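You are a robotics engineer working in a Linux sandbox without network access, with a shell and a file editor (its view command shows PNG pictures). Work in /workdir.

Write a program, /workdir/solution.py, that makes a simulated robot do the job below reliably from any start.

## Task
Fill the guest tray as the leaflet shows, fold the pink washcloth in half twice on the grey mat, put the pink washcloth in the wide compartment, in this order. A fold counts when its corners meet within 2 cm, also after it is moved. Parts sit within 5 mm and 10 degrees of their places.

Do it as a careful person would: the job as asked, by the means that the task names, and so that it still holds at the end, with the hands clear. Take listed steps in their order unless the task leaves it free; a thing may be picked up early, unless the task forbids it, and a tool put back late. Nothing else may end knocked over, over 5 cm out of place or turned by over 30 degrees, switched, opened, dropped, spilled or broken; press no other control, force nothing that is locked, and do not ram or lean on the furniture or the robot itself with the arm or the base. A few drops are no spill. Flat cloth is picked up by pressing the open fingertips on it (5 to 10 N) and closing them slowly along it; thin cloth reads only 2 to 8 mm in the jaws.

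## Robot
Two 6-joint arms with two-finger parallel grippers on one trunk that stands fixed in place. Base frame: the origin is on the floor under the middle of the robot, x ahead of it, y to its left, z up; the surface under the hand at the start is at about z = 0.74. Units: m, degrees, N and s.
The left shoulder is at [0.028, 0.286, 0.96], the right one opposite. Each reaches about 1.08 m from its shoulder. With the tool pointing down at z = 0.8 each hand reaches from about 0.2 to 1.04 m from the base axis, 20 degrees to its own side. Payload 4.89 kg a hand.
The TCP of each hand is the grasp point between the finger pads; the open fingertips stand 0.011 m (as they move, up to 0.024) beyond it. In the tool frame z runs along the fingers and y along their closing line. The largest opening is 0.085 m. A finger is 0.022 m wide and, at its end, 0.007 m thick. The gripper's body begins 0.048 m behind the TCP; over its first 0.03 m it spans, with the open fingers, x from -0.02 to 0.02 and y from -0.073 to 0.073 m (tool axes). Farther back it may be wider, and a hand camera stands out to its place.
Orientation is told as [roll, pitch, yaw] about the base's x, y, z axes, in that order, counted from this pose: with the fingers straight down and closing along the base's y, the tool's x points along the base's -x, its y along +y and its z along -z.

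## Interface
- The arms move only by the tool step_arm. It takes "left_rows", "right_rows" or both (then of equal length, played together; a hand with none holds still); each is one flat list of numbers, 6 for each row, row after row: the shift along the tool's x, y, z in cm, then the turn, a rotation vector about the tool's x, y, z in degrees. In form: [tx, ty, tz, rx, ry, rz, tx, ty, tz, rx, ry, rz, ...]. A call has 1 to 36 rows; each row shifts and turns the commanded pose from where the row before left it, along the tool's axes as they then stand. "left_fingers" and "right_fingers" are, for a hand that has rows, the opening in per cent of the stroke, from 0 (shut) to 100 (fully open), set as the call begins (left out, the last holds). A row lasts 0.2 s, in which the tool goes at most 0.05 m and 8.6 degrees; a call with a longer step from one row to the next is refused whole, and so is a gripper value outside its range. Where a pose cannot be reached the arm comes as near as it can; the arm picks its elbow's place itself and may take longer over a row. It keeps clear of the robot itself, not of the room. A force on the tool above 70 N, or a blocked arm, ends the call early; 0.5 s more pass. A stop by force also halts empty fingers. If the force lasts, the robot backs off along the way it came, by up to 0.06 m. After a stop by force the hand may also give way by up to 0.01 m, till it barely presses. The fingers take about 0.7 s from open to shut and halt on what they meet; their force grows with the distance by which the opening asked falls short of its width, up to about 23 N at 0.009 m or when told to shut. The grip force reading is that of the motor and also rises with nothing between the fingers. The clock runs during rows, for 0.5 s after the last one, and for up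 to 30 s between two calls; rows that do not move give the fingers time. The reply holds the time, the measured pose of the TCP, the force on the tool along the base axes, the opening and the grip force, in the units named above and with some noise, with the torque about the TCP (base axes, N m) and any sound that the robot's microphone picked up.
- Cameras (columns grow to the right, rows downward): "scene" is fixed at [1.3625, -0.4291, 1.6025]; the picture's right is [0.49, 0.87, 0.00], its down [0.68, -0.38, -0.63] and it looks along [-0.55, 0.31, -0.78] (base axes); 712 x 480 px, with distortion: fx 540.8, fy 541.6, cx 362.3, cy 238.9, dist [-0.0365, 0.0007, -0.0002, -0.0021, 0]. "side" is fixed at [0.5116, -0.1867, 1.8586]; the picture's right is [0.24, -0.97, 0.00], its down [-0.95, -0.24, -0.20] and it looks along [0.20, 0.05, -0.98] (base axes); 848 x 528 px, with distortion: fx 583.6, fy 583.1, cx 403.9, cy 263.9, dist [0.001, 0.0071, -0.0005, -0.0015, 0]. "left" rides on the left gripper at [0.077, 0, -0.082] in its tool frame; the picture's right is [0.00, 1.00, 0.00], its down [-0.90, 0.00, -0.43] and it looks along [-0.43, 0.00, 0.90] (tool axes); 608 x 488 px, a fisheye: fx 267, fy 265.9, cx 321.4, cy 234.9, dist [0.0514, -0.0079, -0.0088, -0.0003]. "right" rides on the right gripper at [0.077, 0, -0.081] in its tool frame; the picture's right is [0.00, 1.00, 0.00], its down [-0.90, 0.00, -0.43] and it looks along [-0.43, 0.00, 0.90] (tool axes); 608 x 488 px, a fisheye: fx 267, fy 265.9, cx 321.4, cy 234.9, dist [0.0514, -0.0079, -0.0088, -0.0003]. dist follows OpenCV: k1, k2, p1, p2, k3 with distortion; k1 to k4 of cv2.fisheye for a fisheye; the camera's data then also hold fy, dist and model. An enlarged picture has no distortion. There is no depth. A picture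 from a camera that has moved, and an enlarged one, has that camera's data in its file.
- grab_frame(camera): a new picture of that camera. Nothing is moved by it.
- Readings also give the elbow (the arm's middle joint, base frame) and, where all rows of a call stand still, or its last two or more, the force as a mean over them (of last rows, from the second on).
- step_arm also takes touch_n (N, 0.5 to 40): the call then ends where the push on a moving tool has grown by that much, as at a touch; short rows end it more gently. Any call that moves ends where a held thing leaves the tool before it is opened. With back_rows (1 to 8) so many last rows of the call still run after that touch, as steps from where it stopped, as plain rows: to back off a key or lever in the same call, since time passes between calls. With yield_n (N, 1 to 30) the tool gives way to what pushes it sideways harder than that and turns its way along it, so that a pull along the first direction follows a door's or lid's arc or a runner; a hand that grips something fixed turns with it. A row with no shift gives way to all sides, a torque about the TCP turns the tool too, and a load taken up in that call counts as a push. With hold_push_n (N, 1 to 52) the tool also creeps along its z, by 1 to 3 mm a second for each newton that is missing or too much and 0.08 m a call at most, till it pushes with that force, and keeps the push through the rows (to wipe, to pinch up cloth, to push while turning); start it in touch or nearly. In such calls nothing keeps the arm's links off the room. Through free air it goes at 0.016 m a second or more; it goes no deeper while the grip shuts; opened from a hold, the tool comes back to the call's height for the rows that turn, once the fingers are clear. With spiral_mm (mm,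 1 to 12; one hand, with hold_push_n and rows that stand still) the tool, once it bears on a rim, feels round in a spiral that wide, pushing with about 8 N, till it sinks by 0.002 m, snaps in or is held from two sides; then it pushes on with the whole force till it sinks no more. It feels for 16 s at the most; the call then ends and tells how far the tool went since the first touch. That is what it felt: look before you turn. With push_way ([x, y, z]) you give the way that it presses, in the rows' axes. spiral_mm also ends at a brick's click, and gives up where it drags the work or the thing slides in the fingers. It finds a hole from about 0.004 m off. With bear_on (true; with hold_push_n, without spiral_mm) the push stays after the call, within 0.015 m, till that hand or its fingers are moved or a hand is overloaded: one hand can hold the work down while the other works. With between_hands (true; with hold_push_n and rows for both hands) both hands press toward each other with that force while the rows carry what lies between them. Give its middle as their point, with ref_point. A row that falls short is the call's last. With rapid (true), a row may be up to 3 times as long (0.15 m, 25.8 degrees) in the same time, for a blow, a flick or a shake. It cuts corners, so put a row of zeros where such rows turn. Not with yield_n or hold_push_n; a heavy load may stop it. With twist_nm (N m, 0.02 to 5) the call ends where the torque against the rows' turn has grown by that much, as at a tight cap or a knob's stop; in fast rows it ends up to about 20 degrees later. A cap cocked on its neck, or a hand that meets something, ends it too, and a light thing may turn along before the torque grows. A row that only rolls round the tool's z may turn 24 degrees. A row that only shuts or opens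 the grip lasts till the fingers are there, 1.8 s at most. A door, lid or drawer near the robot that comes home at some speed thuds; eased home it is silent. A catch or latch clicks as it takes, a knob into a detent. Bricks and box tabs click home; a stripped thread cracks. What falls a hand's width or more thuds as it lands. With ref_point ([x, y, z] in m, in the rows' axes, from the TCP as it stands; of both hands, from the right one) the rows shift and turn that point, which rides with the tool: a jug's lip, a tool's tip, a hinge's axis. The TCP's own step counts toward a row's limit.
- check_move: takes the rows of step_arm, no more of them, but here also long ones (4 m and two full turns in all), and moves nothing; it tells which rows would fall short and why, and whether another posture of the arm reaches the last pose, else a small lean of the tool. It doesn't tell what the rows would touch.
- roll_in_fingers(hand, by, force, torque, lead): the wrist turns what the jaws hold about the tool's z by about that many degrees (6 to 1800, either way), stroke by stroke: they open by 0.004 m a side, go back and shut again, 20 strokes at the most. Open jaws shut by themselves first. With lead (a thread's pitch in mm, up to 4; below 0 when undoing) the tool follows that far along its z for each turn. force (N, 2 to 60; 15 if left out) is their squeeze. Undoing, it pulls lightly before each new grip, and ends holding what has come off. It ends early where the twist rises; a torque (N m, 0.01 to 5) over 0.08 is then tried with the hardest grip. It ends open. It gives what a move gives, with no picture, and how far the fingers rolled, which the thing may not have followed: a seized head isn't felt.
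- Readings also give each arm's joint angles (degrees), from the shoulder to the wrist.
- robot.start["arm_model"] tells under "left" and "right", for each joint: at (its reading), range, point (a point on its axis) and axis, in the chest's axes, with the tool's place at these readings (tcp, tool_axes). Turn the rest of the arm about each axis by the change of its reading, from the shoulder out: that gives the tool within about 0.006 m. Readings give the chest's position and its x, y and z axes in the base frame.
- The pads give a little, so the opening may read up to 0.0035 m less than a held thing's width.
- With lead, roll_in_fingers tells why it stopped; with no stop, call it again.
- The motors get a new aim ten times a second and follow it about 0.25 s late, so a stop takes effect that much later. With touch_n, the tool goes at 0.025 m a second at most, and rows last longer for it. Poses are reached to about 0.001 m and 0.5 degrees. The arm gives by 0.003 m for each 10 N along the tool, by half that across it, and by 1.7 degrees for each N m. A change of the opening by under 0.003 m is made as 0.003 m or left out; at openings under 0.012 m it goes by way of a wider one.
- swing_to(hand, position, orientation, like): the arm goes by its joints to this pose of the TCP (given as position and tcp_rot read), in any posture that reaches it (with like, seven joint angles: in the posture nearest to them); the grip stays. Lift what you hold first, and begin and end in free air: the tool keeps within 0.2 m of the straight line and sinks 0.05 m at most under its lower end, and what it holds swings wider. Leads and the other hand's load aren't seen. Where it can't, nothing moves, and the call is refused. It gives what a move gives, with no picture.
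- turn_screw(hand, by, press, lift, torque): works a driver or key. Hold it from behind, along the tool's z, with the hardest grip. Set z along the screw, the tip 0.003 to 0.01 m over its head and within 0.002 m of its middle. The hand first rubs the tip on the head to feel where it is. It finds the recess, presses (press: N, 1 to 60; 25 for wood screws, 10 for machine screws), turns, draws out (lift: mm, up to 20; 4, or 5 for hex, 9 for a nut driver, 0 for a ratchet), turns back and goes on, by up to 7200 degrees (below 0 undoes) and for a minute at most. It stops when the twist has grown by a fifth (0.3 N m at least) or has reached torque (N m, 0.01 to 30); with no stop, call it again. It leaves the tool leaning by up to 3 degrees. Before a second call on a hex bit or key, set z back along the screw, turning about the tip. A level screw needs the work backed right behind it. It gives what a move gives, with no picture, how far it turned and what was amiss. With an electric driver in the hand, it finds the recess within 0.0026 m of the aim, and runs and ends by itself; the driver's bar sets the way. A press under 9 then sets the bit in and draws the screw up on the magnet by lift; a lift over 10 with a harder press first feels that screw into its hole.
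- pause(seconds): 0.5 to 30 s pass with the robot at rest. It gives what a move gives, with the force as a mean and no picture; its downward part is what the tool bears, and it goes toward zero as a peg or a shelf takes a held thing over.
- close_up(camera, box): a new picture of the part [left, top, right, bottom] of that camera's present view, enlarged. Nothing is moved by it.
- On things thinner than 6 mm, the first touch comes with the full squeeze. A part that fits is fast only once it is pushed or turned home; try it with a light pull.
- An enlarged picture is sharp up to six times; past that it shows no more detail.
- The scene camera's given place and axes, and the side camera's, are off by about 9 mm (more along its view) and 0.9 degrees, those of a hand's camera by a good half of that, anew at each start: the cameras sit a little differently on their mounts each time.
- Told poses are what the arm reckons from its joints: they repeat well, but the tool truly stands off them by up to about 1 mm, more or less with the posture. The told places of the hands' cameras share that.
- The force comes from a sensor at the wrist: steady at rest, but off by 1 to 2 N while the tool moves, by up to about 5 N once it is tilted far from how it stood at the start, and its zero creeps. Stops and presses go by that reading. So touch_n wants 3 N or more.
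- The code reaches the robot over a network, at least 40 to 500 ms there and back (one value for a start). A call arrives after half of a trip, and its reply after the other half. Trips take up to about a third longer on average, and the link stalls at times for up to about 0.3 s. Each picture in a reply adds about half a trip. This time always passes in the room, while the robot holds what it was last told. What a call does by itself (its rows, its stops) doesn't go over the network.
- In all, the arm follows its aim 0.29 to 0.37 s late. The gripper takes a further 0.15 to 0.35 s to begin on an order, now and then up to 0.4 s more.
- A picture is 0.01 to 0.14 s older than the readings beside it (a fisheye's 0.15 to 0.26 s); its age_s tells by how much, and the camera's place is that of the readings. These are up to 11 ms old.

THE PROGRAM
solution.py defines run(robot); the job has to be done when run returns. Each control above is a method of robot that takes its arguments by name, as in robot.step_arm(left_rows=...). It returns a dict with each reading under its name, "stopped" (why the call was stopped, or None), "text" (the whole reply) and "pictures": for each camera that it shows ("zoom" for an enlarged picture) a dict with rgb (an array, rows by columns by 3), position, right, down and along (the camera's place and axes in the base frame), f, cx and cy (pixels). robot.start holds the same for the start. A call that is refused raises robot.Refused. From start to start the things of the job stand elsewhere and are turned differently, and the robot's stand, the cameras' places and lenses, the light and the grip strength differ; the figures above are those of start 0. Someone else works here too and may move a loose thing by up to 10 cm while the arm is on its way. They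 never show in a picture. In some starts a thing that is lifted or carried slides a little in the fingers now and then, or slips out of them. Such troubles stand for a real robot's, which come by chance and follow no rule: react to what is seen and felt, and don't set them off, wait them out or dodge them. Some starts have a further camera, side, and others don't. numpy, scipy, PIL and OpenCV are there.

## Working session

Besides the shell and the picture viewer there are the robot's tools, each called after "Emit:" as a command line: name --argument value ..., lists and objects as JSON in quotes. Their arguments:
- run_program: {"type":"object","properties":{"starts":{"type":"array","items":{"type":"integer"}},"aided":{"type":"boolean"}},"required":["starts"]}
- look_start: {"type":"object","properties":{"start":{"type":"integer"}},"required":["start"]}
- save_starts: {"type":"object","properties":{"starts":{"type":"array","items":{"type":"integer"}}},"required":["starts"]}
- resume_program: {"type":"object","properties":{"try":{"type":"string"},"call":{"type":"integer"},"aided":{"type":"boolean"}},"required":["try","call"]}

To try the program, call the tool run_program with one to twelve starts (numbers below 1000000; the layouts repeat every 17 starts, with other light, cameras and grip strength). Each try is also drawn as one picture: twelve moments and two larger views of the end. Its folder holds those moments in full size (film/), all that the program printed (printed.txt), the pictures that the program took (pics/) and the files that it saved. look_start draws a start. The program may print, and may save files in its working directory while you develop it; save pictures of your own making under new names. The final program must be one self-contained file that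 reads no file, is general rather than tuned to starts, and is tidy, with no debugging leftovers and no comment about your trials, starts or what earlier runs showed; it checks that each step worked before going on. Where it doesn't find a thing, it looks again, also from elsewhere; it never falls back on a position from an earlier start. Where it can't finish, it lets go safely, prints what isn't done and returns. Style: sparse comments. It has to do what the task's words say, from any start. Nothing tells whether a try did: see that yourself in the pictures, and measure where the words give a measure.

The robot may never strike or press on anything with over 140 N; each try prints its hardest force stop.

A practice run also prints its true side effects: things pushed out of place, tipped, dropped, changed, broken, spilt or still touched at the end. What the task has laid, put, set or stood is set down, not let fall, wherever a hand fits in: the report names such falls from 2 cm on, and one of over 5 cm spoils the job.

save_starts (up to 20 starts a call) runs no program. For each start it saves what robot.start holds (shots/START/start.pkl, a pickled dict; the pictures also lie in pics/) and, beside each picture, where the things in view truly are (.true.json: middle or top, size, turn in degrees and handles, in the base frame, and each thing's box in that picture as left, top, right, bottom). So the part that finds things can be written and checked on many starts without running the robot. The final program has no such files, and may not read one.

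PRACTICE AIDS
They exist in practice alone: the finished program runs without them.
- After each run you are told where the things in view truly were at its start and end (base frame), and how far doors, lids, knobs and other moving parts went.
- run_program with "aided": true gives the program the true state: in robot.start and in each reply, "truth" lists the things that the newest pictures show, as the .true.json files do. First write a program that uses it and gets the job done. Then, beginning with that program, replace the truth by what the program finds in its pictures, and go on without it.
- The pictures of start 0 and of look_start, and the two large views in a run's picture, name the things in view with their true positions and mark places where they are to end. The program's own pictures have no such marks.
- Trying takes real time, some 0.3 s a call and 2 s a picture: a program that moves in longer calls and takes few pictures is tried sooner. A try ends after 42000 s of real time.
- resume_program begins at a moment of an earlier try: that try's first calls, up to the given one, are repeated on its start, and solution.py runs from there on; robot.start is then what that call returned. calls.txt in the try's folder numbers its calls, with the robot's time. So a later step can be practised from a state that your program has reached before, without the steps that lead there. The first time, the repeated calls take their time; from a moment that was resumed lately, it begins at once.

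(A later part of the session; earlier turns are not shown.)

```bash
cd /workdir && cat src/f_table.py
```

```text
# ---------------------------------------------------------------- what is where

TABLE_AREA = vec(0.5, -0.68), vec(1.05, 0.62)
ON_TABLE = vec(0.01, 0.01, 0.0005, 0, 0, 3)
NEARBY, AROUND = vec(0.002, 0.002, 0.0005, 0, 0, 3), spread((0, 0.005, -0.005), (0, 0.005, -0.005))
MOUNT_SLACK = vec(0.004, 0.004, 0.008, 0.5, 0.5, 0.5)
FIND_ORDER = [CUP, SOAP, LOTION, CONDITIONER, SHAMPOO, BALM, LID, DISH, BRUSH]
SWEEPS = (0.78, 0), (0.72, 15), (0.66, 25)
STATIONS = ((65, -5), (0, 25), (-65, -5)), ((40, 10), (-40, 10), (-85, 0)), ((-20, 0), (20, 20), (85, 0))
PARKED = {hand: frame((0.48, 0.56 * side, 1.1), tool_axes()) for hand, side in SIDE.items()}


class Table:
    """The poses of the tray, the mat and the parts, kept up by looking."""

    def __init__(self, rig):
        self.rig, self.at, self.seated, self.trodden = rig, {}, [], []

    def things(self, *but):
        poses = {**self.at, **{part: self.at[TRAY] @ part.seat for part in self.seated}}
        return [(body, pose) for body, pose in poses.items() if body not in but]

    def hiders(self, *but):
        return [(body.shape, pose) for body, pose in self.things(TRAY, MAT, *but)]

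    def safe_height(self, *but):
        return max([TABLE_Z + 0.082] + [pose[2, 3] + body.height for body, pose in self.things(*but)]) + 0.02

    def clearance(self, points, *but):
        """How near the points come to the things, or to the leaflet that leans back behind the tray."""
        back = carry(self.at[TRAY], oblong(0.37, 0.214, 0))[:, 0].max() + 0.01
        least = (back + 0.36 * (points[:, 2] - TABLE_Z) - points[:, 0]).min()
        for body, pose in self.things(*but):
            if body is TRAY or np.linalg.norm(points[0, :2] - pose[:2, 3]) < 0.25:
                least = min(least, body.gaps(pose, points).min())
        return least

    def loose_near(self, place, distance):
        gaps = {body: np.linalg.norm(pose[:2, 3] - place[:2]) for body, pose in self.at.items() if isinstance(body, Part)}
        return sorted((part for part in gaps if gaps[part] < distance), key=gaps.get)

    def free_spots(self, part, near, lying=False):
        """Roomy places for the part, nearest first; they lie among the things, and so on the table."""
        corners = [carry(pose, body.skin)[:, :2] for body, pose in self.things()] + self.trodden
        planes = ConvexHull(np.vstack(corners)).equations
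        spots = box(np.arange(0.6, 0.86, 0.015), np.arange(-0.55, 0.4, 0.015), [TABLE_Z])
        spots = spots[(spots[:, :2] @ planes[:, :2].T + planes[:, 2]).max(axis=1) < -0.02]
        spots = spots[np.linalg.norm((spots - shoulder("right"))[:, :2], axis=1) < 0.86]
        room = np.min([body.gaps(pose, spots) for body, pose in self.things(part)], axis=0)
        room -= np.linalg.norm(carry(part.rests[lying][0], part.skin)[:, :2], axis=1).max()
        cost = 0.1 * np.linalg.norm((spots - near)[:, :2], axis=1) - np.minimum(room, 0.04)
        chosen = []
        for k in np.argsort(cost):
            if room[k] > 0.004 and all(np.linalg.norm(spots[k] - spot) > 0.025 for spot in chosen):
                chosen.append(spots[k])
        return chosen[:40]

    def aloft(self, hand, tool, below=0.035):
        """The pose raised till a point that far below it passes over everything."""
        return within_reach(hand, shifted(tool, UP * max(self.safe_height() + below - tool[2, 3], 0)))

    def travel(self, hand, tool, below=0.035, opening=None, rest=1):
        """Take the hand over everything to above a pose, and the other one out of its way."""
        routes = {name: [self.aloft(name, self.rig.pose(name), below if name == hand else 0.035)] for name in SIDE}
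        routes[hand].append(self.aloft(hand, tool, below))
        routes[other(hand)].append(PARKED[other(hand)])
        self.rig.go(routes, openings=opening and {hand: opening}, rest=rest)

    def carry_low(self, hand, tool, load):
        """Take the hand and its load to above a pose: first away from the table's edge, and no higher than need be."""
        start, bulk = self.rig.pose(hand), np.vstack([load, hand_skin(round(self.rig.opening(hand), 3))])
        lowest = TABLE_Z + 0.04 - (load @ start[2, :3]).min()
        highest = lowest + self.safe_height() - TABLE_Z - 0.036
        first, last = (shifted(pose, UP * (lowest - pose[2, 3])) for pose in (start, tool))
        inward = [shifted(first, (way, 0, 0)) for way in (0.04, 0.08, 0.12) if way < tool[0, 3] - start[0, 3]]
        via = [pose for pose in inward if reachable(hand, pose)][-1:]
        path = [first]
        for pose in via + [last]:
            path += line(hand, path[-1], pose, 0.03)
        rises = np.zeros(len(path))
        for k, pose in enumerate(path):
            while lowest + rises[k] < highest and self.clearance(carry(pose, bulk) + UP * rises[k], MAT) < 0.022:
                rises[k] += 0.01
        rows = np.arange(len(path))
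        rises = (rises - 0.025 * np.maximum(np.abs(rows[:, None] - rows) - 1, 0)).max(axis=1)
        path = [within_reach(hand, shifted(pose, UP * rise), spare=0) for pose, rise in zip(path, rises)]
        self.rig.follow({hand: line(hand, start, path[0]) + path[1:] + path[-1:] * 2})

    def withdraw(self):
        routes = {}
        for hand in SIDE:
            pose = self.rig.pose(hand)
            routes[hand] = line(hand, pose, self.aloft(hand, pose, 0.06), 0.03)
        self.rig.play(routes)

    def let_go(self):
        """Lower whatever a hand still holds till it rests on something, open the hand and rise."""
        rig = self.rig
        for hand in SIDE:
            if rig.holds_something(hand):
                pose = rig.pose(hand)
                rig.feel(hand, shifted(pose, UP * min(TABLE_Z + 0.04 - pose[2, 3], 0)), 0.005)
                rig.grip({hand: min(rig.opening(hand) + 0.02, STROKE)})
        self.withdraw()

    def sweep(self, x=0.78, tilt=0.0):
        views = {hand: [] for hand in SIDE}
        for y in (0.0, 0.26):
            self.rig.go({hand: [frame((x, y - 0.13 + 0.25 * side, 1.05), tool_axes(0, tilt))]
                           for hand, side in SIDE.items()})
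            for hand in SIDE:
                views[hand].append(self.rig.look(hand))
        return views

    def survey(self):
        for x, tilt in SWEEPS:
            views = self.sweep(x, tilt)
            self.learn_wood(views)
            found = {body: Plan(views[hand], TABLE_AREA[0], TABLE_AREA[1] + [0.15, 0], 0.003).find(body.looks)
                     for body, hand in ((TRAY, "right"), (MAT, "left"))}
            note_found(found)
            if all(score > body.looks.least for body, (_, score) in found.items()):
                break
        else:
            raise Trouble("the tray and the mat were not both found")
        self.at = {body: pose for body, (pose, _) in found.items()}
        self.learn_wood(views)
        self.calibrate("right", TRAY, oblong(0.17, 0.21, INSERT_TOP, 0, INSERT_MIDDLE[0]), 0.25)
        self.calibrate("left", MAT, oblong(MAT_SIDE + 0.02, MAT_SIDE + 0.02, MAT_TOP), 0.32)
        self.find_parts(views["left"] + views["right"], *TABLE_AREA, FIND_ORDER)

    def learn_wood(self, views):
        """Most of what lies before the robot, apart from the things already known, is bare table."""
        bare = box(np.arange(0.66, 1.0, 0.01), np.arange(-0.5, 0.5, 0.01), [TABLE_Z])
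        for body, pose in self.things():
            bare = bare[body.gaps(pose, bare) > 0.01]
        for hand in SIDE:
            self.rig.cameras[hand].wood = np.median(np.vstack([
                sample(view.tones, view.project(bare[view.shows(bare) & (unit(view.eye - bare)[:, 2] > 0.7)])[None])[0]
                for view in views[hand]]), axis=0)

    def calibrate(self, hand, body, window, distance):
        """Look at the body from three sides, to learn how the hand's camera sits on its mount."""
        window = carry(self.at[body], window)
        heading = np.degrees(np.arctan2(*(window.mean(axis=0) - shoulder(hand))[1::-1]))
        for stations in STATIONS:
            views = []
            for yaw, tilt in stations:
                pose = viewpoint(window.mean(axis=0), distance, heading + yaw, tilt)
                while posture(hand, pose)[0] > LONGEST - 0.02:
                    pose = shifted(pose, -0.01 * turn(UP * heading)[:, 0])
                self.rig.go({hand: [pose], other(hand): [PARKED[other(hand)]]}, rest=3)
                views.append(self.rig.look(hand, window))
            if self.measure(body, views):
                return
        raise Trouble(f"the {body.name} could not be measured")

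    def measure(self, body, views):
        """Fit the body's pose and the camera's mount together; gives whether the views agree on them."""
        camera = views[0].camera

        def find(depth):
            camera.mount[:] = vec(0, 0, depth, 0, 0, 0)
            return [self.around(view, self.at[body], 0.24).find(body.looks, yaw_of(self.at[body]) + np.arange(-2, 3))
                    for view in views]

        depth = max(np.arange(-0.024, 0.025, 0.008), key=lambda depth: sum(score for _, score in find(depth)))
        reaches = 0.008, 0.004, 0.004, 0.002, 0.002, 0.001
        fits = [(view, *fit(body.shape, pose, [view], vec(0.01, 0.01, 0.01, 1, 1, 3), reaches))
                for view, (pose, _) in zip(views, find(depth))]
        good = [(view, pose) for view, pose, share in fits if share > 0.5]
        if len(good) < 2:
            return False
        views, seen = zip(*good)
        pose, share = fit(body.shape, self.at[body], views, ON_TABLE, (0.001, 0.002, 0.001, 0.0006),
                          mount_slack=MOUNT_SLACK, seen=seen)
        if share > 0.5:
            self.at[body] = pose
        return share > 0.5

    @staticmethod
    def around(view, pose, half):
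        return Plan([view], pose[:2, 3] - half, pose[:2, 3] + half)

    def locate(self, part, plans, but=()):
        """The part, standing or lying on one of the plans, as the pictures bear it out best; None if they don't."""
        fits = []
        for plan, (rest, looks) in product(plans, part.rests):
            spot, score = plan.find(looks, taken=self.things(MAT, part, *but))
            if score > looks.least:
                skin = carry(spot @ rest, part.skin)
                sight = [view.shows(skin).mean() / view.pixel_size(place_of(spot)) for view in plan.views]
                views = [view for view, good in zip(plan.views, sight) if good >= 0.7 * max(sight)]
                fits.append(best_fit(part.shape, spot @ rest, views, NEARBY, AROUND, self.hiders(part, *but), spot))
                note("rest", part, fits[-1].pose, fits[-1].merit, score)
        return max((found for found in fits if found.merit > 0.4), key=lambda found: found.merit, default=None)

    def find_parts(self, views, low, high, parts):
        """Search an area for the parts and note where they are; gives those that were seen."""
        plan, unseen = Plan(views, low, high), sorted(parts, key=FIND_ORDER.index)
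        for part in unseen[:]:
            found = self.locate(part, [plan], unseen)
            if found:
                self.at[part] = found.pose
                unseen.remove(part)
        return [part for part in parts if part not in unseen]

    def search(self, part):
        """Look all over the table and the tray, from several sides if need be, till the part is seen."""
        for x, tilt in SWEEPS:
            views = sum(self.sweep(x, tilt).values(), [])
            if part in self.find_parts(views, *TABLE_AREA, [p for p in LEAFLET_ORDER if p not in self.seated]):
                return
            if self.look_at_seat("right", part, (40 - tilt, -40 - tilt)):
                return
            tray = carry(self.at[TRAY], TRAY.skin)[:, :2]
            found = self.locate(part, [Plan(views, tray.min(axis=0) - 0.05, tray.max(axis=0) + 0.05, ground=ground)
                                       for ground in (FLOOR, INSERT_TOP)], [TRAY])
            if found:
                self.at[part] = found.pose
                return
        raise Trouble(f"the {part.name} was not found")

    def review(self, view, middle):
        """Look for the loose parts near a place again, as someone may have moved them."""
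        parts = [part for part in self.loose_near(middle, 0.12) if self.stands(part)]
        return self.find_parts([view], middle[:2] - 0.17, middle[:2] + 0.17, parts)

    def stands(self, part):
        """Whether the part is upright on the bare table."""
        pose = self.at[part]
        return lean_of(pose) < 5 and min(body.gaps(self.at[body], carry(pose, part.skin)).min() for body in (TRAY, MAT)) > -0.002

    def look_from(self, hand, points, yaw):
        middle = points.mean(axis=0)
        self.travel(hand, within_reach(hand, viewpoint(middle, 0.25, yaw, 10), middle), opening=STROKE, rest=3)
        return self.rig.look(hand, points)

    def examine(self, part):
        """Measure a fallen part from two sides, as it may lie on something, or tilted."""
        middle = carry(self.at.pop(part), part.middle)
        hand = "left" if middle[1] > 0.1 else "right"
        views = [self.look_from(hand, middle + box(*[(-0.07, 0.07)] * 2, [0]), yaw) for yaw in (45, -45)]
        found = self.locate(part, [Plan(views, middle[:2] - 0.1, middle[:2] + 0.1, ground=ground)
                                   for ground in (0, FLOOR, 0.013, INSERT_TOP)], [TRAY])
        if not found:
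            raise Mishap(f"the {part.name} is not where it was")
        lying = lies(found.pose)
        pivot = frame(carry(found.pose, part.middle), yaw=yaw_of(found.pose @ inverse(part.rests[lying][0])))
        guesses = [pivot @ frame(yaw=yaw) @ inverse(pivot) @ found.pose for yaw in (0, 180)[:1 + lying]]
        steps = spread(z=(0, 0.005, -0.005), about_x=(0, 14, -14)[:3 - 2 * lying], about_y=(0, 12, -12, 24, -24))
        self.at[part] = max((best_fit(part.shape, guess, views, vec(0.002, 0.002, 0.002, 3 * (not lying), 3, 3), steps,
                                      self.hiders(), pivot) for guess in guesses), key=lambda found: found.merit).pose
        note("examined", part, self.at[part], found.merit, views[-1])

    def refind_tray(self, view, others=(), far=True):
        """The tray's pose as the view shows it, or None; if it has been moved, that is noted."""
        others, pose = self.hiders() + list(others), self.at[TRAY]
        seen, share = fit(TRAY.shape, pose, [view], ON_TABLE * [0.07, 0.07, 0.5, 0, 0, 0.05], (0.002, 0.001, 0.0006), others)
        note("tray", TRAY, seen, share, view)
        if share > 0.55:
            return seen
        if far:
            pose, _ = self.around(view, pose, 0.33).find(TRAY.looks, yaw_of(pose) + np.arange(-39, 40, 3))
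        moved, better = fit(TRAY.shape, pose, [view], ON_TABLE, (0.008, 0.005, 0.003, 0.002, 0.001, 0.0006), others)
        note("moved", TRAY, moved, better, view)
        if better > max(share + 0.1, 0.45):
            self.at[TRAY] = moved
            return moved
        return seen if share > 0.4 else None

    def look_at_tray(self):
        for yaw in (0, 40, -40):
            target = carry(self.at[TRAY], INSERT_MIDDLE)
            self.travel("right", within_reach("right", viewpoint(target, 0.3, yaw, 10), target), opening=STROKE, rest=2)
            if self.refind_tray(self.rig.look("right")) is not None:
                return
        raise Trouble("the tray was not found again")

    def at_seat(self, part, view):
        """The part's pose if the view shows it at its place, be it home or caught on the rim; else None."""
        merit, pose = best_fit(part.shape, self.at[TRAY] @ part.seat, [view], vec(0.002, 0.002, 0.002, 2, 2, 2),
                               np.vstack([spread(), part.perches]), self.hiders(part))
        note("seated", part, pose, merit, view)
        return pose if merit > 0.6 else None

    def is_home(self, part, pose):
        return (pose is not None and lean_of(pose) < 5
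                and np.linalg.norm(place_of(pose) - carry(self.at[TRAY], place_of(part.seat))) < 0.005)

    def look_at_seat(self, hand, part, yaws=(None, 40, -40)):
        """Look for the part at its place, from where the hand is or else from beside it; gives whether it is there."""
        points = carry(self.at[TRAY] @ part.seat, np.vstack([part.skin, ring(0.06, part.entry)]))
        for yaw in yaws:
            pose = self.at_seat(part, self.look_from(hand, points, yaw) if yaw else self.rig.look(hand, points))
            if self.is_home(part, pose):
                self.seated.append(part)
                self.at.pop(part, None)
                return True
            if pose is not None:
                self.at[part] = pose
        return part in self.at

    def inspect(self):
        """Look over the filled tray; a part that no look shows in its place counts as lost."""
        doubted = list(self.seated)
        for yaw in (0, 55, -55):
            if doubted:
                view = self.look_from("right", carry(self.at[TRAY], INSERT_MIDDLE + box((-0.08, 0.08), (-0.1, 0.1), (0, 0.07))), yaw)
                self.refind_tray(view, far=False)
                doubted = [part for part in doubted if not self.is_home(part, self.at_seat(part, view))]
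        self.seated = [part for part in self.seated if part not in doubted]
        return not doubted
```

```bash
cd /workdir && cat src/g_parts.py
```

```text
# ---------------------------------------------------------------- filling the tray

# A way to move a part to a goal: the tool's poses where it takes it and where it puts it down.
Grasp = namedtuple("Grasp", "part hand hold take opening put goal")
RELEASE = 0.006
IN_HAND = vec(0.0015, 0.001, 0.0015, 1, 3, 1)
SLIDES = spread(x=(0, 0.005, -0.005), z=(0, 0.005, -0.005, 0.01, 0.015, 0.02), about_y=(0, 10, -10))


def hold_pose(hold, tilt, lying=False):
    """The tool in a part's axes, with the lowest corner of the fingertips at the hold's height.

    On a lying part the fingertips keep back, as far as they must to clear the table.
    """
    axes = tool_axes(0, tilt)
    pad = UP * (hold.height + 0.011 * abs(axes[2, 0]) - 0.010 * axes[2, 2])
    if lying:
        pad[0] -= np.sign(axes[0, 2]) * max(0.011 * abs(axes[0, 0]) + 0.010 * abs(axes[0, 2]) + 0.003 - hold.width / 2, 0)
    return frame(pad + axes[:, 2] * (0.010 - tip_length(hold.width)), axes)


def centred(hold, held):
    """The jaws centre what they hold and turn its sides to themselves."""
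    pads = carry(held, UP * hold.height)
    line_now = held[:3, 2] if hold.across is None else held[:3, :3] @ turn(UP * hold.across)[:, 0]
    axis = np.cross(line_now, unit(line_now * ((1, 0, 1) if hold.across is None else (0, 1, 0))))
    return frame(pads * [1, 0, 1], turn(unit(axis) * np.degrees(np.arcsin(np.linalg.norm(axis))))) @ shifted(held, -pads)


def downhill(pose):
    """The short slide that takes a tilted part off the rim it has caught on."""
    return 0.004 * unit(pose[:3, 2] * [1, 1, 0])


def aimed(grasp, held, goal):
    """The tool's pose, near the planned one, that has the held part at the goal."""
    spin = yaw_of(inverse(goal) @ grasp.put @ held)
    return goal @ frame(yaw=spin if grasp.part.round else spin - wrap(spin, 180)) @ inverse(held)


class Planner:
    def __init__(self, rig, table):
        self.rig, self.table = rig, table

    def room(self, hand, tool, opening, part, spare=0.001):
        if not reachable(hand, tool, spare):
            return -np.inf
        skin = carry(tool, hand_skin(opening))
        room = min(self.table.clearance(skin, part), skin[:, 2].min() - TABLE_Z + 0.002)
        if tool[2, 2] > -0.87:
            wrist, forearm, across = wrist_joints(hand, tool)
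            joints = np.array([wrist, wrist + 0.05 * tool[:3, 2], forearm, forearm + 0.1 * SIDE[hand] * across])
            room = min(room, self.table.clearance(joints, part) - 0.065, joints[:, 2].min() - TABLE_Z - 0.065)
        return room

    def best_hold(self, hand, part, pose, hold, grip, extras, least):
        """The cheapest way to have the hand at the part: (cost, tool's pose, opening)."""
        best, roll_now = (np.inf, None, None), posture(hand, self.rig.pose(hand))[1]
        yaws = (0, 180) if lies(pose) else range(0, 360, 15) if part.round else (hold.across - 90, hold.across + 90)
        for tool in (pose @ frame(yaw=yaw) @ grip for yaw in yaws):
            for extra in extras if tool[2, 2] < -0.45 else ():
                opening = min(hold.width + extra, STROKE)
                room, roll = self.room(hand, tool, opening, part, 0.009), posture(hand, tool)[1]
                cost = (max(0.008 - room, 0) * 1000 + (extras[0] - extra) * 300
                        + (abs(roll) + abs(roll - roll_now)) / 120)
                if room > least and cost < best[0]:
                    best = cost, tool, opening
        return best

    def plan(self, hand, part, start, goal):
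        """The best grasp; one that stands a part up shares the quarter turn between taking and putting."""
        best, grasp = np.inf, None
        holds = [part.holds[0]._replace(height=0.4 * part.height)] if lies(start) else part.holds
        lean = (lean_of(start) + lean_of(goal)) / 2 * lies(start)
        for rank, hold in enumerate(holds):
            for extra, side in product((0, 8, 16, -8, 24, -16), (1, -1)[:1 + lies(start)]):
                cost, grip = 3 * rank + abs(extra) / 5, hold_pose(hold, side * (lean + extra), lies(start))
                if cost >= best:
                    continue
                taking, take, opening = self.best_hold(hand, part, start, hold, grip, (0.02, 0.01), 0.002 - 0.003 * lies(start))
                if cost + taking < best:
                    putting, put, _ = self.best_hold(hand, part, goal, hold, grip, (RELEASE,), 0)
                    if cost + taking + putting < best:
                        best, grasp = cost + taking + putting, Grasp(part, hand, hold, take, opening, put, goal)
        return grasp

    def straight_in(self, part, start):
        return None if lies(start) else self.plan("right", part, start, self.table.at[TRAY] @ part.seat)

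    def put_aside(self, part, good, lying=False):
        """A grasp that takes the part to a free spot on the table that is good for what comes next."""
        start = self.table.at[part]
        yaws = (90, -90, 180) if lying else (0,) if part.round else (yaw_of(start), yaw_of(self.table.at[TRAY]))
        hands = sorted(SIDE, key=lambda hand: np.linalg.norm(shoulder(hand) - place_of(start)))
        for spot, yaw in product(self.table.free_spots(part, place_of(start), lying), yaws):
            goal = frame(spot, yaw=yaw) @ part.rests[lying][0]
            grasp = self.plan(hands[0], part, start, goal) or self.plan(hands[1], part, start, goal)
            if grasp and good(goal):
                return grasp
        return None

    def choose(self, part):
        """Straight into the tray; else by way of a free spot; else it is turned, or a neighbour makes room first."""
        start = self.table.at[part]
        grasp = self.straight_in(part, start) or self.put_aside(part, lambda spot: self.straight_in(part, spot))
        if grasp is None and lies(start):
            grasp = self.put_aside(part, lambda spot: any(
                self.plan(hand, part, spot, frame(vec(spot[:2, 3], TABLE_Z))) for hand in SIDE), True)
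        for neighbour in self.table.loose_near(place_of(start), 0.12):
            if grasp is None and neighbour is not part:
                grasp = self.put_aside(neighbour, lambda spot: np.linalg.norm((spot - start)[:2, 3]) > 0.13)
        if grasp is None:
            raise Trouble(f"no way was found to take the {part.name}")
        return grasp


class Filler(Planner):
    def fill(self):
        table, tries = self.table, dict.fromkeys(LEAFLET_ORDER, 0)
        while len(table.seated) < len(LEAFLET_ORDER) or not table.inspect():
            part = next(part for part in LEAFLET_ORDER if part not in table.seated)
            tries[part] += 1
            if tries[part] > 12:
                raise Trouble(f"the {part.name} could not be put in its place")
            try:
                if part not in table.at:
                    table.search(part)
                elif self.is_perched(part) and tries[part] % 4:
                    self.push_home(part)
                else:
                    self.deliver(*self.take(part))
            except Mishap as mishap:
                print(f"{part.name}: {mishap}")
                table.let_go()

    def is_perched(self, part):
        """Whether a flat part lies aslant in its hole."""
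        pose, seat = self.table.at[part], self.table.at[TRAY] @ part.seat
        return part.height < 0.03 and 3 < lean_of(pose) < 30 and np.linalg.norm((pose - seat)[:2, 3]) < 0.008

    def push_home(self, part):
        """Press the shut fingertips on the part and slide it off the rim."""
        rig, table = self.rig, self.table
        pose = table.at[part]
        middle, yaw = carry(pose, part.middle), wrap(yaw_of(table.at[TRAY]) + 90, 180)
        tool = within_reach("right", frame(middle + UP * tip_length(0), tool_axes(yaw)), middle)
        table.travel("right", tool, opening=0.001)
        rig.go({"right": [shifted(tool, UP * 0.03)]}, rest=0)
        del table.at[part]
        if rig.feel("right", shifted(tool, -UP * 0.006), 0.003):
            rig.press("right", downhill(pose))
        table.withdraw()
        table.look_at_seat("right", part, (20, -40))

    def approach(self, part):
        """Go over what is to be taken next, till a look from there shows it where it was thought to be."""
        table = self.table
        if not table.stands(part):
            table.examine(part)
        grasp = self.choose(part)
        for _ in range(4 * table.stands(grasp.part)):
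            last, before = grasp, place_of(table.at[grasp.part])
            table.travel(last.hand, last.take, opening=last.opening)
            view = self.rig.look(last.hand)
            if last.part not in table.review(view, before) or not table.stands(last.part):
                del table.at[last.part]
                raise Mishap(f"the {last.part.name} is not where it was")
            note("review", last.part, table.at[last.part], np.linalg.norm(place_of(table.at[last.part]) - before), view)
            grasp = self.choose(part)
            if grasp[:2] == last[:2] and np.linalg.norm(place_of(table.at[grasp.part]) - before) < 0.02:
                break
        table.travel(grasp.hand, grasp.take, opening=grasp.opening, rest=0)
        return grasp

    def take(self, wanted):
        """Pick up the part or what is in its way; gives the grasp and the part's pose in the tool's axes."""
        rig, table = self.rig, self.table
        grasp = self.approach(wanted)
        part, hand, hold = grasp[:3]
        guess = table.at[part]
        top = carry(guess, part.skin)[:, 2].max()
        rig.go({hand: [shifted(grasp.take, UP * (top + 0.03 - grasp.take[2, 3]))]}, rest=0)
        if rig.feel(hand, grasp.take, 0.005) and rig.pose(hand)[2, 3] > grasp.take[2, 3] + 0.004:
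            raise Mishap(f"the hand met something beside the {part.name}")
        view = rig.look(hand, carry(guess, part.skin))
        pivot = frame(carry(guess, part.middle), yaw=lean_and_yaw(grasp.take)[1])
        merit, pose = best_fit(part.shape, guess, [view], NEARBY, AROUND, table.hiders(part), pivot)
        note("at", part, pose, merit, view)
        if merit < 0.7:
            raise Mishap(f"the {part.name} is not between the fingers")
        rig.go({hand: [shifted(rig.pose(hand), (carry(pose, part.middle) - place_of(pivot)) * [1, 1, 0])]}, rest=0)
        rig.grip({hand: hold.width - 0.010})
        note("gripped", part, pose, rig.opening(hand))
        if not self.holding(grasp):
            rig.grip({hand: grasp.opening})
            raise Mishap(f"the {part.name} was not gripped")
        if table.stands(part):
            table.trodden.append(carry(pose, part.skin)[:, :2])
        del table.at[part]
        return grasp, centred(hold, inverse(rig.pose(hand)) @ pose)

    def holding(self, grasp):
        return abs(self.rig.opening(grasp.hand) - grasp.hold.width) < 0.005

    def see_held(self, grasp, held, view):
        """The part's pose in the tool's axes, from a picture; it may have slid or turned between the pads."""
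        part, tool = grasp.part, self.rig.pose(grasp.hand)
        if not self.holding(grasp):
            raise Mishap(f"the {part.name} slipped out")
        pads = tool @ frame(UP * (tip_length(grasp.hold.width) - 0.01))
        merit, pose = best_fit(part.shape, tool @ held, [view], IN_HAND, SLIDES, (), pads)
        note("held", part, pose, merit, view)
        if merit < 0.6:
            return held
        # Its distance from the camera is the least sure, and nothing shifts it across the pads, so that is left as it was.
        moved = carry(pose @ inverse(tool @ held), place_of(pads)) - place_of(pads)
        across, sight = unit(tool[:3, 0] * [1, 1, 0]), unit(place_of(pose) - view.eye)
        if np.linalg.norm(moved) < 0.0055 and abs(sight @ across) > 0.3:
            pose = shifted(pose, -sight * (moved @ across) / (sight @ across))
        return inverse(tool) @ pose

    def deliver(self, grasp, held):
        rig, table = self.rig, self.table
        part, hand = grasp[:2]
        rig.go({hand: [shifted(rig.pose(hand), UP * 0.012)]}, rest=0)
        seated, aside = False, [grasp.goal]
        if np.allclose(grasp.goal, table.at[TRAY] @ part.seat):
            aside = []
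            try:
                seated, held = self.insert(grasp, held)
            except Mishap as mishap:
                if not self.holding(grasp):
                    raise
                print(f"{part.name}: {mishap}")
        if not seated:
            table.at[part] = self.set_down(grasp, held, aside)
        rig.grip({hand: grasp.hold.width + RELEASE})
        rig.go({hand: [shifted(rig.pose(hand), UP * 0.015), table.aloft(hand, rig.pose(hand))]}, rest=2)
        if seated:
            table.look_at_seat(hand, part)

    def carry_to(self, grasp, held, goal):
        tool = aimed(grasp, held, goal)
        if lies(goal) or lies(self.rig.pose(grasp.hand) @ held):
            self.table.travel(grasp.hand, tool, max(tool[2, 3] - goal[2, 3] + 0.004, 0.035 * lies(goal)), rest=2)
        else:
            self.table.carry_low(grasp.hand, tool, carry(held, grasp.part.skin))
        view = self.rig.look(grasp.hand)
        return view, self.see_held(grasp, held, view)

    def insert(self, grasp, held):
        """Lower the part into its place; gives whether it went home, and how it lies in the hand."""
        rig, table = self.rig, self.table
        part, hand = grasp[:2]
        for _ in range(4):
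            before = table.at[TRAY]
            view, held = self.carry_to(grasp, held, before @ part.seat)
            if table.refind_tray(view, [(part.shape, rig.pose(hand) @ held)]) is None or table.at[TRAY] is not before:
                continue
            goal = before @ part.seat
            if self.room(hand, aimed(grasp, held, goal), grasp.hold.width, part) < -0.0015:
                break
            rig.go({hand: [shifted(aimed(grasp, held, goal), UP * (part.entry + 0.01))]}, step=0.03, rest=3)
            view = rig.look(hand, np.vstack([carry(rig.pose(hand) @ held, part.skin), carry(goal, ring(0.06, part.entry))]))
            held = self.see_held(grasp, held, view)
            tray = table.refind_tray(view, [(part.shape, rig.pose(hand) @ held)], far=False)
            if tray is not None and self.lower(grasp, held, aimed(grasp, held, tray @ part.seat)):
                return True, held
        return False, held

    def lower(self, grasp, held, tool):
        """Let the part down, feeling for its hole if it meets the rim; gives whether it went all the way."""
        rig, (part, hand) = self.rig, grasp[:2]

        def short(by):
            return rig.pose(hand)[2, 3] - tool[2, 3] > max(by, 0.004)

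        rig.go({hand: [shifted(tool, UP * (part.entry + 0.007))]}, rest=0)
        rig.feel(hand, shifted(tool, -UP * 0.003), 0.002)
        note("down", grasp.part, tool, rig.pose(hand)[2, 3] - tool[2, 3])
        if self.holding(grasp) and short(0.65 * part.entry):
            rig.press(hand, spiral_mm=3)
            note("spiral", grasp.part, tool, rig.pose(hand)[2, 3] - tool[2, 3])
        if self.holding(grasp) and short(0):
            pose = rig.pose(hand) @ self.see_held(grasp, held, rig.look(hand, carry(rig.pose(hand) @ held, part.skin)))
            if lean_of(pose) > 3:
                rig.press(hand, downhill(pose))
                note("slid", grasp.part, tool, rig.pose(hand)[2, 3] - tool[2, 3])
        return not short(0)

    def set_down(self, grasp, held, goals):
        """Put the part on the table, at one of the goals if that is free, else wherever there is room; gives its pose."""
        rig, table = self.rig, self.table
        part, hand = grasp[:2]
        spots = table.free_spots(part, place_of(grasp.goal), lies(grasp.goal))
        for goal in goals + [frame(spot + UP * part.rests[lies(grasp.goal)][0][2, 3], grasp.goal[:3, :3]) for spot in spots]:
            if self.is_free(grasp, held, goal):
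                view, held = self.carry_to(grasp, held, goal)
                table.review(view, place_of(goal))
                if self.is_free(grasp, held, goal):
                    rig.go({hand: [shifted(aimed(grasp, held, goal), UP * 0.015)]}, step=0.03, rest=3)
                    held = self.see_held(grasp, held, rig.look(hand, carry(rig.pose(hand) @ held, part.skin)))
                    rig.go({hand: [shifted(aimed(grasp, held, goal), UP * 0.01)]}, rest=0)
                    rig.feel(hand, shifted(aimed(grasp, held, goal), -UP * 0.004), 0.002)
                    note("set", part, goal, (rig.pose(hand) @ held - goal)[2, 3])
                    return goal
        raise Trouble(f"there is no room to put the {part.name} down")

    def is_free(self, grasp, held, goal):
        return (self.room(grasp.hand, aimed(grasp, held, goal), grasp.hold.width + RELEASE, grasp.part) > -0.002
                and self.table.clearance(carry(goal, grasp.part.skin)) > 0.003)
```

```bash
cd /workdir && cat src/h_cloth.py; cat m19.py; cat mock.py; cat ed.py
```

```text
# ---------------------------------------------------------------- the washcloth

AHEAD, LEFT = np.eye(3)[:2]
FLAT, HALVED, QUARTERED = (0.26, 0.26), (0.135, 0.265), (0.14, 0.145)
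LAST_FOOTHOLD = MAT_SIDE / 2 - 0.006


def corner(outline, x, y):
    """The outline's corner toward a diagonal; where layers differ, as far out as any of them reaches."""
    outward = outline * [x, y, 0]
    near = np.linalg.norm(outward - outward[outward.sum(axis=1).argmax()], axis=1) < 0.018
    return outward[near].max(axis=0) * [x, y, 0]


def edge(outline, at, out, half=0.011):
    """How far out the outline reaches within a finger's width of the line through a point."""
    return (outline[np.abs((outline - at) @ np.cross(UP, out)) < half] @ out).max()


def foothold(rim, gap):
    """How far out the outer finger comes down: beside the cloth's rim, but not against the side of the mat."""
    return rim + gap if rim > MAT_SIDE / 2 + 0.02 else min(rim + gap, LAST_FOOTHOLD)


def measures(outline, size):
    """Whether the outline is a rectangle of about that depth and width."""
    far_left, far_right, near_right, near_left = (corner(outline, *way) for way in ((1, 1), (1, -1), (-1, -1), (-1, 1)))
    sides = np.linalg.norm([[far_left - near_left, far_left - far_right],
                            [far_right - near_right, near_left - near_right]], axis=2)
    note_sides(sides)
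    return np.abs(sides - size).max() < 0.022


class Folder:
    """Works in the mat's axes (x away from the robot, y to its left, z from the table up), later in the tray's."""

    def __init__(self, rig, table):
        self.rig, self.table = rig, table
        self.axes = self.mat = self.squared(table.at[MAT], 90)
        self.skew = 0.0

    @staticmethod
    def squared(pose, period, yaw=0):
        return frame(vec(pose[:2, 3], TABLE_Z), yaw=wrap(yaw_of(pose) + yaw, period))

    def attempt(self, step):
        for _ in range(3):
            try:
                self.axes = self.mat
                return step()
            except Mishap as mishap:
                print(f"washcloth: {mishap}")
                self.table.let_go()
        raise Trouble("the washcloth could not be handled")

    def outline(self, view, middle, half, height):
        """The outline of the largest pink patch around a point, taken to lie at that height."""
        middle = carry(self.axes, middle)[:2]
        plan = Plan([view], middle - half, middle + half, 0.001)
        mask = cv2.morphologyEx((plan.layer(height, "pink") > 0.5).astype(np.uint8), cv2.MORPH_OPEN, np.ones((3, 3)))
        loops = cv2.findContours(mask, cv2.RETR_EXTERNAL, cv2.CHAIN_APPROX_NONE)[0]
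        if not loops or max(map(cv2.contourArea, loops)) < 600:
            raise Mishap("it is not in sight")
        columns, rows = max(loops, key=cv2.contourArea)[:, 0].T
        return carry(inverse(self.axes), plan.points(height)[rows, columns]) * [1, 1, 0]

    def glance(self, hand, middle, half, height):
        view = self.rig.look(hand, carry(self.axes, middle + oblong(2 * half, 2 * half, height)))
        outline = self.outline(view, middle, half, height)
        note_cloth("glance", self, outline, view)
        return outline

    def survey(self, hand, middle, size, height):
        """The outline of the whole cloth, which has to be of that size; if it isn't, another look is taken."""
        half = max(size) / 2 + 0.05
        for yaw, farther in ((0, 0), (25, 0.06), (-25, 0.06)):
            target = carry(self.axes, middle)
            pose = viewpoint(target, 0.2 + 0.8 * half + farther, yaw_of(self.axes) + yaw, 0)
            self.table.travel(hand, within_reach(hand, pose, target), -1, STROKE, rest=3)
            outline = self.glance(hand, middle, half + farther, height)
            if measures(outline, size):
                return outline
            middle = outline.mean(axis=0)
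        raise Trouble("the washcloth does not lie as it should")

    def tool(self, hand, tip, out, lean, opening=0.0, level=False):
        """Fingertips at a point, closing along out, the outer finger lower by lean; tilted as the reach needs."""
        axes = turn(np.cross(UP, out) * lean) @ tool_axes(-90 if out[0] else 0)
        poses = [self.axes @ frame(tip, turn(out * tilt) @ axes) @ frame(-UP * tip_length(opening))
                 for tilt in sorted(range(-24, 25), key=abs)]
        if level:
            return next((pose for pose in poses if reachable(hand, pose, 0.004)), poses[0])
        return within_reach(hand, poses[0], carry(self.axes, tip))

    def tip(self, hand):
        return carry(inverse(self.axes) @ self.rig.pose(hand), UP * tip_length(self.rig.opening(hand)))

    def hover(self, spots, out, opening, lean):
        table = self.table
        self.rig.go({hand: [table.aloft(hand, self.rig.pose(hand)),
                            table.aloft(hand, self.tool(hand, spot, out, lean, opening, True))]
                     for hand, spot in spots.items()}, openings=dict.fromkeys(spots, opening), rest=3)

    def work_jaws(self, hands, way, openings, **options):
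        """Take the jaws through some openings, moving the hands so that the finger opposite to way stays put."""
        rig, way = self.rig, self.axes[:3, :3] @ way
        for before, after in zip(openings, openings[1:]):
            poses = {hand: shifted(rig.pose(hand), way * (after - before) / 2) for hand in hands}
            paths = {hand: [within_reach(hand, pose, carry(pose, UP * tip_length(after)), 0)] * 2
                     for hand, pose in poses.items()}
            stop = rig.play(paths, dict.fromkeys(hands, after), **options)
            if stop and "hold_push_n" in options:
                raise Mishap(stop)

    def pinch(self, spots, out, opening, lean, steps, thickness):
        """Press the open fingertips on the cloth's edge and close them; with steps, the inner one stays put."""
        rig = self.rig
        tools = {hand: self.tool(hand, spot, out, lean, opening, True) for hand, spot in spots.items()}
        rig.go({hand: [shifted(tool, UP * 0.03), tool @ frame(-UP * 0.004 - UP * 0.001 * lean)]
                for hand, tool in tools.items()})
        rig.play({hand: [rig.pose(hand)] * 7 for hand in spots}, hold_push_n=7)
        note_cloth("press", self)
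        self.work_jaws(spots, out, np.linspace(opening, 0.008, steps + 1), hold_push_n=7)
        rig.play({hand: [rig.pose(hand)] * (2 if steps else 5) for hand in spots}, dict.fromkeys(spots, 0), hold_push_n=7)
        note_cloth("shut", self)
        if not all(thickness[0] < rig.opening(hand) < thickness[1] for hand in spots):
            self.release(spots, out, opening)
            raise Mishap("it was not pinched")

    def draw(self, tips, out, waypoints, step=0.025, rest=1):
        """Carry the held edge: the waypoints are (way outward from the tips, height, lean)."""
        self.rig.go({hand: [self.tool(hand, tip + out * way + UP * height, out, lean) for way, height, lean in waypoints]
                     for hand, tip in tips.items()}, step, rest=rest)
        if any(self.rig.opening(hand) < 0.0015 for hand in tips):
            raise Mishap("it slipped out")

    def release(self, hands, way, opening):
        """Let the pinched flap unroll along way while the other finger stays on the cloth, then rise."""
        rig = self.rig
        note_cloth("down", self)
        self.work_jaws(hands, way, np.linspace(max(map(rig.opening, hands)), opening, 4))
        note_cloth("open", self)
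        rig.go({hand: [within_reach(hand, shifted(rig.pose(hand), UP * 0.09))] for hand in hands}, 0.02)
        note_cloth("away", self)

    def first_fold(self):
        """Both hands draw the cloth nearer by its near corners, then lay those on the far ones.

        The top layer goes a little to the right, as the second fold will push it out to the left.
        """
        out, opening, inset = -AHEAD, 0.04, 0.02

        def spot(outline, side):
            at = corner(outline, -1, side) - LEFT * side * inset
            return vec(opening / 2 - foothold(edge(outline, at, out), 0.006), at[1], 0.006)

        whole = self.survey("left", UP * 0, FLAT, 0.006)
        spots = {hand: spot(whole, side) for hand, side in SIDE.items()}
        self.hover(spots, out, opening, 4)
        flaps = {}
        for hand, side in SIDE.items():
            outline = self.glance(hand, corner(whole, -1, side), 0.05, 0.006)
            if np.linalg.norm(corner(outline, -1, side) - corner(whole, -1, side)) > 0.015:
                raise Mishap("it has been moved")
            spots[hand] = spot(outline, side)
            flaps[hand] = spots[hand][0] + opening / 2 - corner(outline, -1, side)[0]
        self.pinch(spots, out, opening, 4, 0, (0.002, 0.009))
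        half = np.linalg.norm(self.tip("left") - self.tip("right")) / 2
        tips = {hand: vec(-0.008, 0.006 + side * half, 0) for hand, side in SIDE.items()}
        start = np.mean([spot[0] for spot in spots.values()])
        self.draw(tips, out, [(-0.005 - start, 0.06, 4), (0.186, 0.12, 4)], rest=3)
        note_cloth("dragged", self)
        far = {hand: corner(self.glance(hand, tips[hand] + LEFT * side * inset, 0.055, 0.006), 1, side)
               for hand, side in SIDE.items()}
        middle, along = (far["left"] + far["right"]) / 2 - LEFT * PRM['shift'], unit(far["left"] - far["right"])
        tips = {hand: middle + along * side * half + out * (flaps[hand] + PRM['flap1']) for hand, side in SIDE.items()}
        self.skew = far["right"][0] - far["left"][0]
        self.draw(tips, out, [(0.1, 0.125, 10), (0, PRM['z1'], 20)])
        self.release(SIDE, -out, 0.06)

    def second_fold(self):
        """The left hand draws the doubled cloth to the left, then lays its left edge on its right one."""
        out, opening, inset = LEFT, 0.048, 0.06
        outline = self.survey("left", AHEAD * -0.07, HALVED, 0.009)
        far_left = corner(outline, 1, 1)
        overhang = np.clip(far_left[1] - corner(outline, 1, -1)[1] - FLAT[1], 0, 0.015)
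        spot = far_left - AHEAD * inset
        rim = edge(outline, spot, out)
        inner = foothold(rim, 0.006) - opening
        spots, flap = {"left": vec(spot[0], inner + opening / 2, 0.007)}, rim - inner
        self.hover(spots, out, opening, 8)
        self.pinch(spots, out, opening, 8, 4, (0.005, 0.014))
        right = -edge(outline, spot, -out)
        tips = {"left": vec(spot[0], max(right + 0.008, self.room_for_hand() - MAT_SIDE / 2), 0)}
        self.draw(tips, out, [(inner - right, 0.022, 8)], 0.02)
        note_cloth("dragged", self)
        self.draw(tips, out, [(inner - right - 0.03, 0.075, 4), (0.135, 0.12, 0)], rest=3)
        far_right = corner(self.glance("left", tips["left"] + vec(inset - 0.02, -0.02, 0), 0.06, 0.017), 1, -1)
        tips = {"left": vec(spot[0] + self.skew + PRM['x2'], far_right[1] + overhang + flap + PRM['flap2'], 0)}
        self.draw(tips, out, [(0, PRM['z2'], 10)])
        self.release(tips, -out, 0.066)

    def room_for_hand(self):
        """How far in from the mat's right side the cloth has to lie for the right hand to take it there."""
        for margin in np.arange(0.03, 0.15, 0.005):
            tool = self.tool("right", vec(-0.06, margin + 0.022 - MAT_SIDE / 2, 0.01), -LEFT, 12, 0.062, True)
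            if self.table.clearance(carry(tool, hand_skin(0.062)), MAT) > 0.015:
                break
        return margin

    def put_away(self):
        """The right hand takes the stack by its open side and draws it, toward the robot, into the compartment."""
        table, out, opening = self.table, -LEFT, PRM['open3']
        table.look_at_tray()
        outline = self.survey("right", vec(-0.07, self.room_for_hand() - 0.085, 0), QUARTERED, 0.018)
        spot = corner(outline, 1, -1) - AHEAD * 0.05
        spot[1] = opening / 2 - foothold(edge(outline, spot, out), 0.008)
        spots, tips = {"right": spot + UP * 0.01}, {"right": spot}
        self.hover(spots, out, opening, 12)
        self.pinch(spots, out, opening, 12, 4, (0.009, 0.02))
        compartment = self.squared(table.at[TRAY] @ frame(COMPARTMENT_MIDDLE), 180, 90)
        behind = compartment[1, 3] < table.at[TRAY][1, 3]
        height = table.safe_height() + 0.11 - TABLE_Z if behind else 0.17
        self.draw(tips, out, [(-0.045, 0.09, 12), (-0.06, height, 15)])
        note_cloth("up", self)
        self.axes, out = compartment, -AHEAD
        tips = {"right": LEFT * -0.013}
        self.draw(tips, out, [(-0.09, height, 20)], 0.03)
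        self.draw(tips, out, [(-0.09, 0.125, 20), (-0.045, 0.1, 15), (-0.005, 0.065, 12)], 0.02, 0)
        self.draw(tips, out, [(0.015, PRM['z3'] * 0.7 + 0.018, 12), (0.028, PRM['z3'], 12)], 0.01)
        self.release(tips, out, opening - 0.006)
        if np.abs(self.survey("right", UP * 0, QUARTERED, 0.02)).max() > 0.105:
            raise Trouble("the washcloth hangs over the compartment's rim")
# replay at_seat on logged 'seated' pictures
import sys; arg=sys.argv[1:]; sys.argv=['']
from ov import *
import glob,time
G=load_src(*'abcdefg'); globals().update(G); BY={b.name:b for b in [TRAY,MAT]+LEAFLET_ORDER}; last=[0]
G['note']=lambda tag,part,pose,merit,v:last.__setitem__(0,(merit,pose))
for d in sorted(glob.glob('runs/027*'))[int(arg[0])::2]:
    L=load(d); tb=Table(None); out=[]
    for l in L[:90]:
        if 'over' not in l: continue
        for n,p in l['over']:
            if n=='guest tray': tray=p
        n,p=l['over'][0]
        if 'seated' in l['tag']:
            c=Camera(); c.mount=l['mount'].copy(); c.wood=l['wood']; v=views(G,[l],{l['cam']:c})[0]
            T={t['name'].replace('travel ',''):t for t in l['truth']}; tb.at={TRAY:tpose(G,T['guest tray']) if 'guest tray' in T else tray}; tb.at[TRAY]=frame(vec(tray[:2,3],TABLE_Z),tray[:3,:3])
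            part=BY[n]; t0=time.time(); pose=tb.at_seat(part,v); m,q=last[0]; home=tb.is_home(part,pose); tt=T[n]['tilt'] if n in T else -1
            out.append('%s %.1f/%.0f/%.0f%s'%(n.split()[0 if 'bottle' in n else 1][:3],m,lean_of(q),np.linalg.norm(place_of(q)-carry(tb.at[TRAY],place_of(part.seat)))*1e3,'' if home and tt==0 else ' <<%s %s>>'%(home,tt)))
            if part not in tb.seated: tb.seated.append(part)
    print(d[-2:],' '.join(out),flush=True)
from data import *
from tr import truth
G=load_src(); globals().update(G)
G['PRM']=dict(shift=.006,flap1=.002,z1=.02,flap2=.009,z2=.03,x2=-.006,open3=.062,z3=.032); G['note_sides']=lambda s:0; G['measures']=lambda *a:True; G['note']=lambda *a:0
class Mock:
    Refused=KeyError
    def __init__(s):
        s.p={'left':frame((.66,.14,1.0),tool_axes()),'right':frame((.66,-.45,1.04),tool_axes())}; s.w={'left':.085,'right':.085}; s.t=0; s.n=0; s.start=s.read(); s.width=0; s.bad={}; s.phase=''; s.table=None
    def read(s):
        r={'stopped':None,'t':s.t,'text':''}
        for h,p in s.p.items():
            r[h+'_position']=p[:3,3].tolist(); r[h+'_tcp_rot']=Rotation.from_matrix(p[:3,:3]@DOWN).as_euler('xyz',degrees=True).tolist(); r[h+'_opening']=s.w[h]
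        return r
    def flag(s,k,v): s.bad[s.phase+' '+k]=max(s.bad.get(s.phase+' '+k,-9),float(round(v,3)))
    def step_arm(s,**k):
        s.n+=1; n=0; tr={}
        for h in SIDE:
            if h+'_rows' not in k: continue
            rows=np.array(k[h+'_rows']).reshape(-1,6); n=len(rows); assert 1<=n<=36; tr[h]=[]
            if h+'_fingers' in k:
                w=k[h+'_fingers']/100*STROKE; s.w[h]=max(w,s.width) if w<s.w[h] else w
            for r in rows:
                assert np.linalg.norm(r[:3])<=5 and np.linalg.norm(r[3:])<=8.6,r
                s.p[h]=nudged(s.p[h],vec(r[:3]/100,r[3:])); tr[h].append(s.p[h]); sp,ro=posture(h,s.p[h])
                if sp>LONGEST+.002: s.flag(h+' span@%d'%s.n,sp)
                if abs(ro)>168: s.flag(h+' roll',abs(ro))
                if s.table and s.phase in('fold1','fold2','away'):
                    c=s.table.clearance(carry(s.p[h],hand_skin(round(s.w[h],3))),MAT)
                    if c<.012: s.flag(h+' near',-c)
        for a,b in zip(*[tr.get(h,[s.p[h]]*n) for h in SIDE]):
            d=min(np.linalg.norm(carry(a,-UP*z)-carry(b,-UP*y)) for z in(0,.1,.24) for y in (0,.1,.24))
            if d<.2: s.flag('hands',-d)
        s.t+=.2*n+.8; return s.read()
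def one(seed,verbose=False):
    T={k.replace('travel ',''):v for k,v in truth(seed).items()}
    m=Mock(); rig=Rig(m); tb=m.table=Table(rig)
    tb.at={b:tpose(G,T[b.name]) for b in [TRAY,MAT]+LEAFLET_ORDER}
    rig.look=lambda *a:None; tb.review=lambda *a:LEAFLET_ORDER; tb.refind_tray=lambda *a,**k:tb.at[TRAY]; tb.sees_seated=lambda h,p:tb.seated.append(p); G['best_fit']=lambda sh,p,*a:Fit(1,p); tb.examine=lambda p:0
    G['fit']=lambda sh,p,*a,**k:(p,.9)
    F=Filler(rig,tb); ap=F.approach
    def approach(part):
        m.width=0; g=ap(part); m.width=g.hold.width; m.phase=part.name; return g
    F.approach=approach; F.fill(); t1=m.t
    C=Folder(rig,tb); c=carry(inverse(C.axes),T['pink washcloth']['own_corners'])*[1,1,0]; st={}
    def poly(c): return resample(np.array(c,float),.001)[0]
    def outline(view,middle,half,height):
        if m.phase=='fold1': return poly(c) if half>.1 or middle[0]<-.08 else poly(oblong(.1,.26,0,0,-.058,.008))
        if m.phase=='fold2': return poly(oblong(.135,.268,0,0,-.075,.004)) if half>.1 else poly(oblong(.135,.1,0,0,-.075,max(-.12,C.room_for_hand()-.154)+.05))
        if C.axes is not C.mat: return poly(oblong(.135,.135,0))
        return poly(oblong(.135,.135,0,0,-.075,max(-.12,C.room_for_hand()-.154)+.067))
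    C.outline=outline
    def nc(tag,F,*a):
        if verbose or tag in('shut',): st[m.phase+tag]=' '.join('%s%.0f'%(h[0],180-lean_of(rig.pose(h))) for h in SIDE if F.tip(h)[2]<.1)
    G['note_cloth']=nc
    mg=C.room_for_hand()
    for m.phase,m.width,f in (('fold1',.0046,C.first_fold),('fold2',.008,C.second_fold),('away',.013,C.put_away)): f()
    print(seed,'t %.0f %.0f n %d margin %.3f'%(t1,m.t,m.n,mg),st,m.bad)
if __name__=='__main__':
  for s in (eval(sys.argv[1]) if len(sys.argv)>1 else range(17)): one(s)
def sub(p,*pairs):
    s=open(p).read()
    for a,b in pairs:
        assert s.count(a)==1,(p,a,s.count(a)); s=s.replace(a,b)
    open(p,'w').write(s)
def between(p,a,b):
    s=open(p).read(); i=s.index(a); return s[i:s.index(b,i) if b else None]
```

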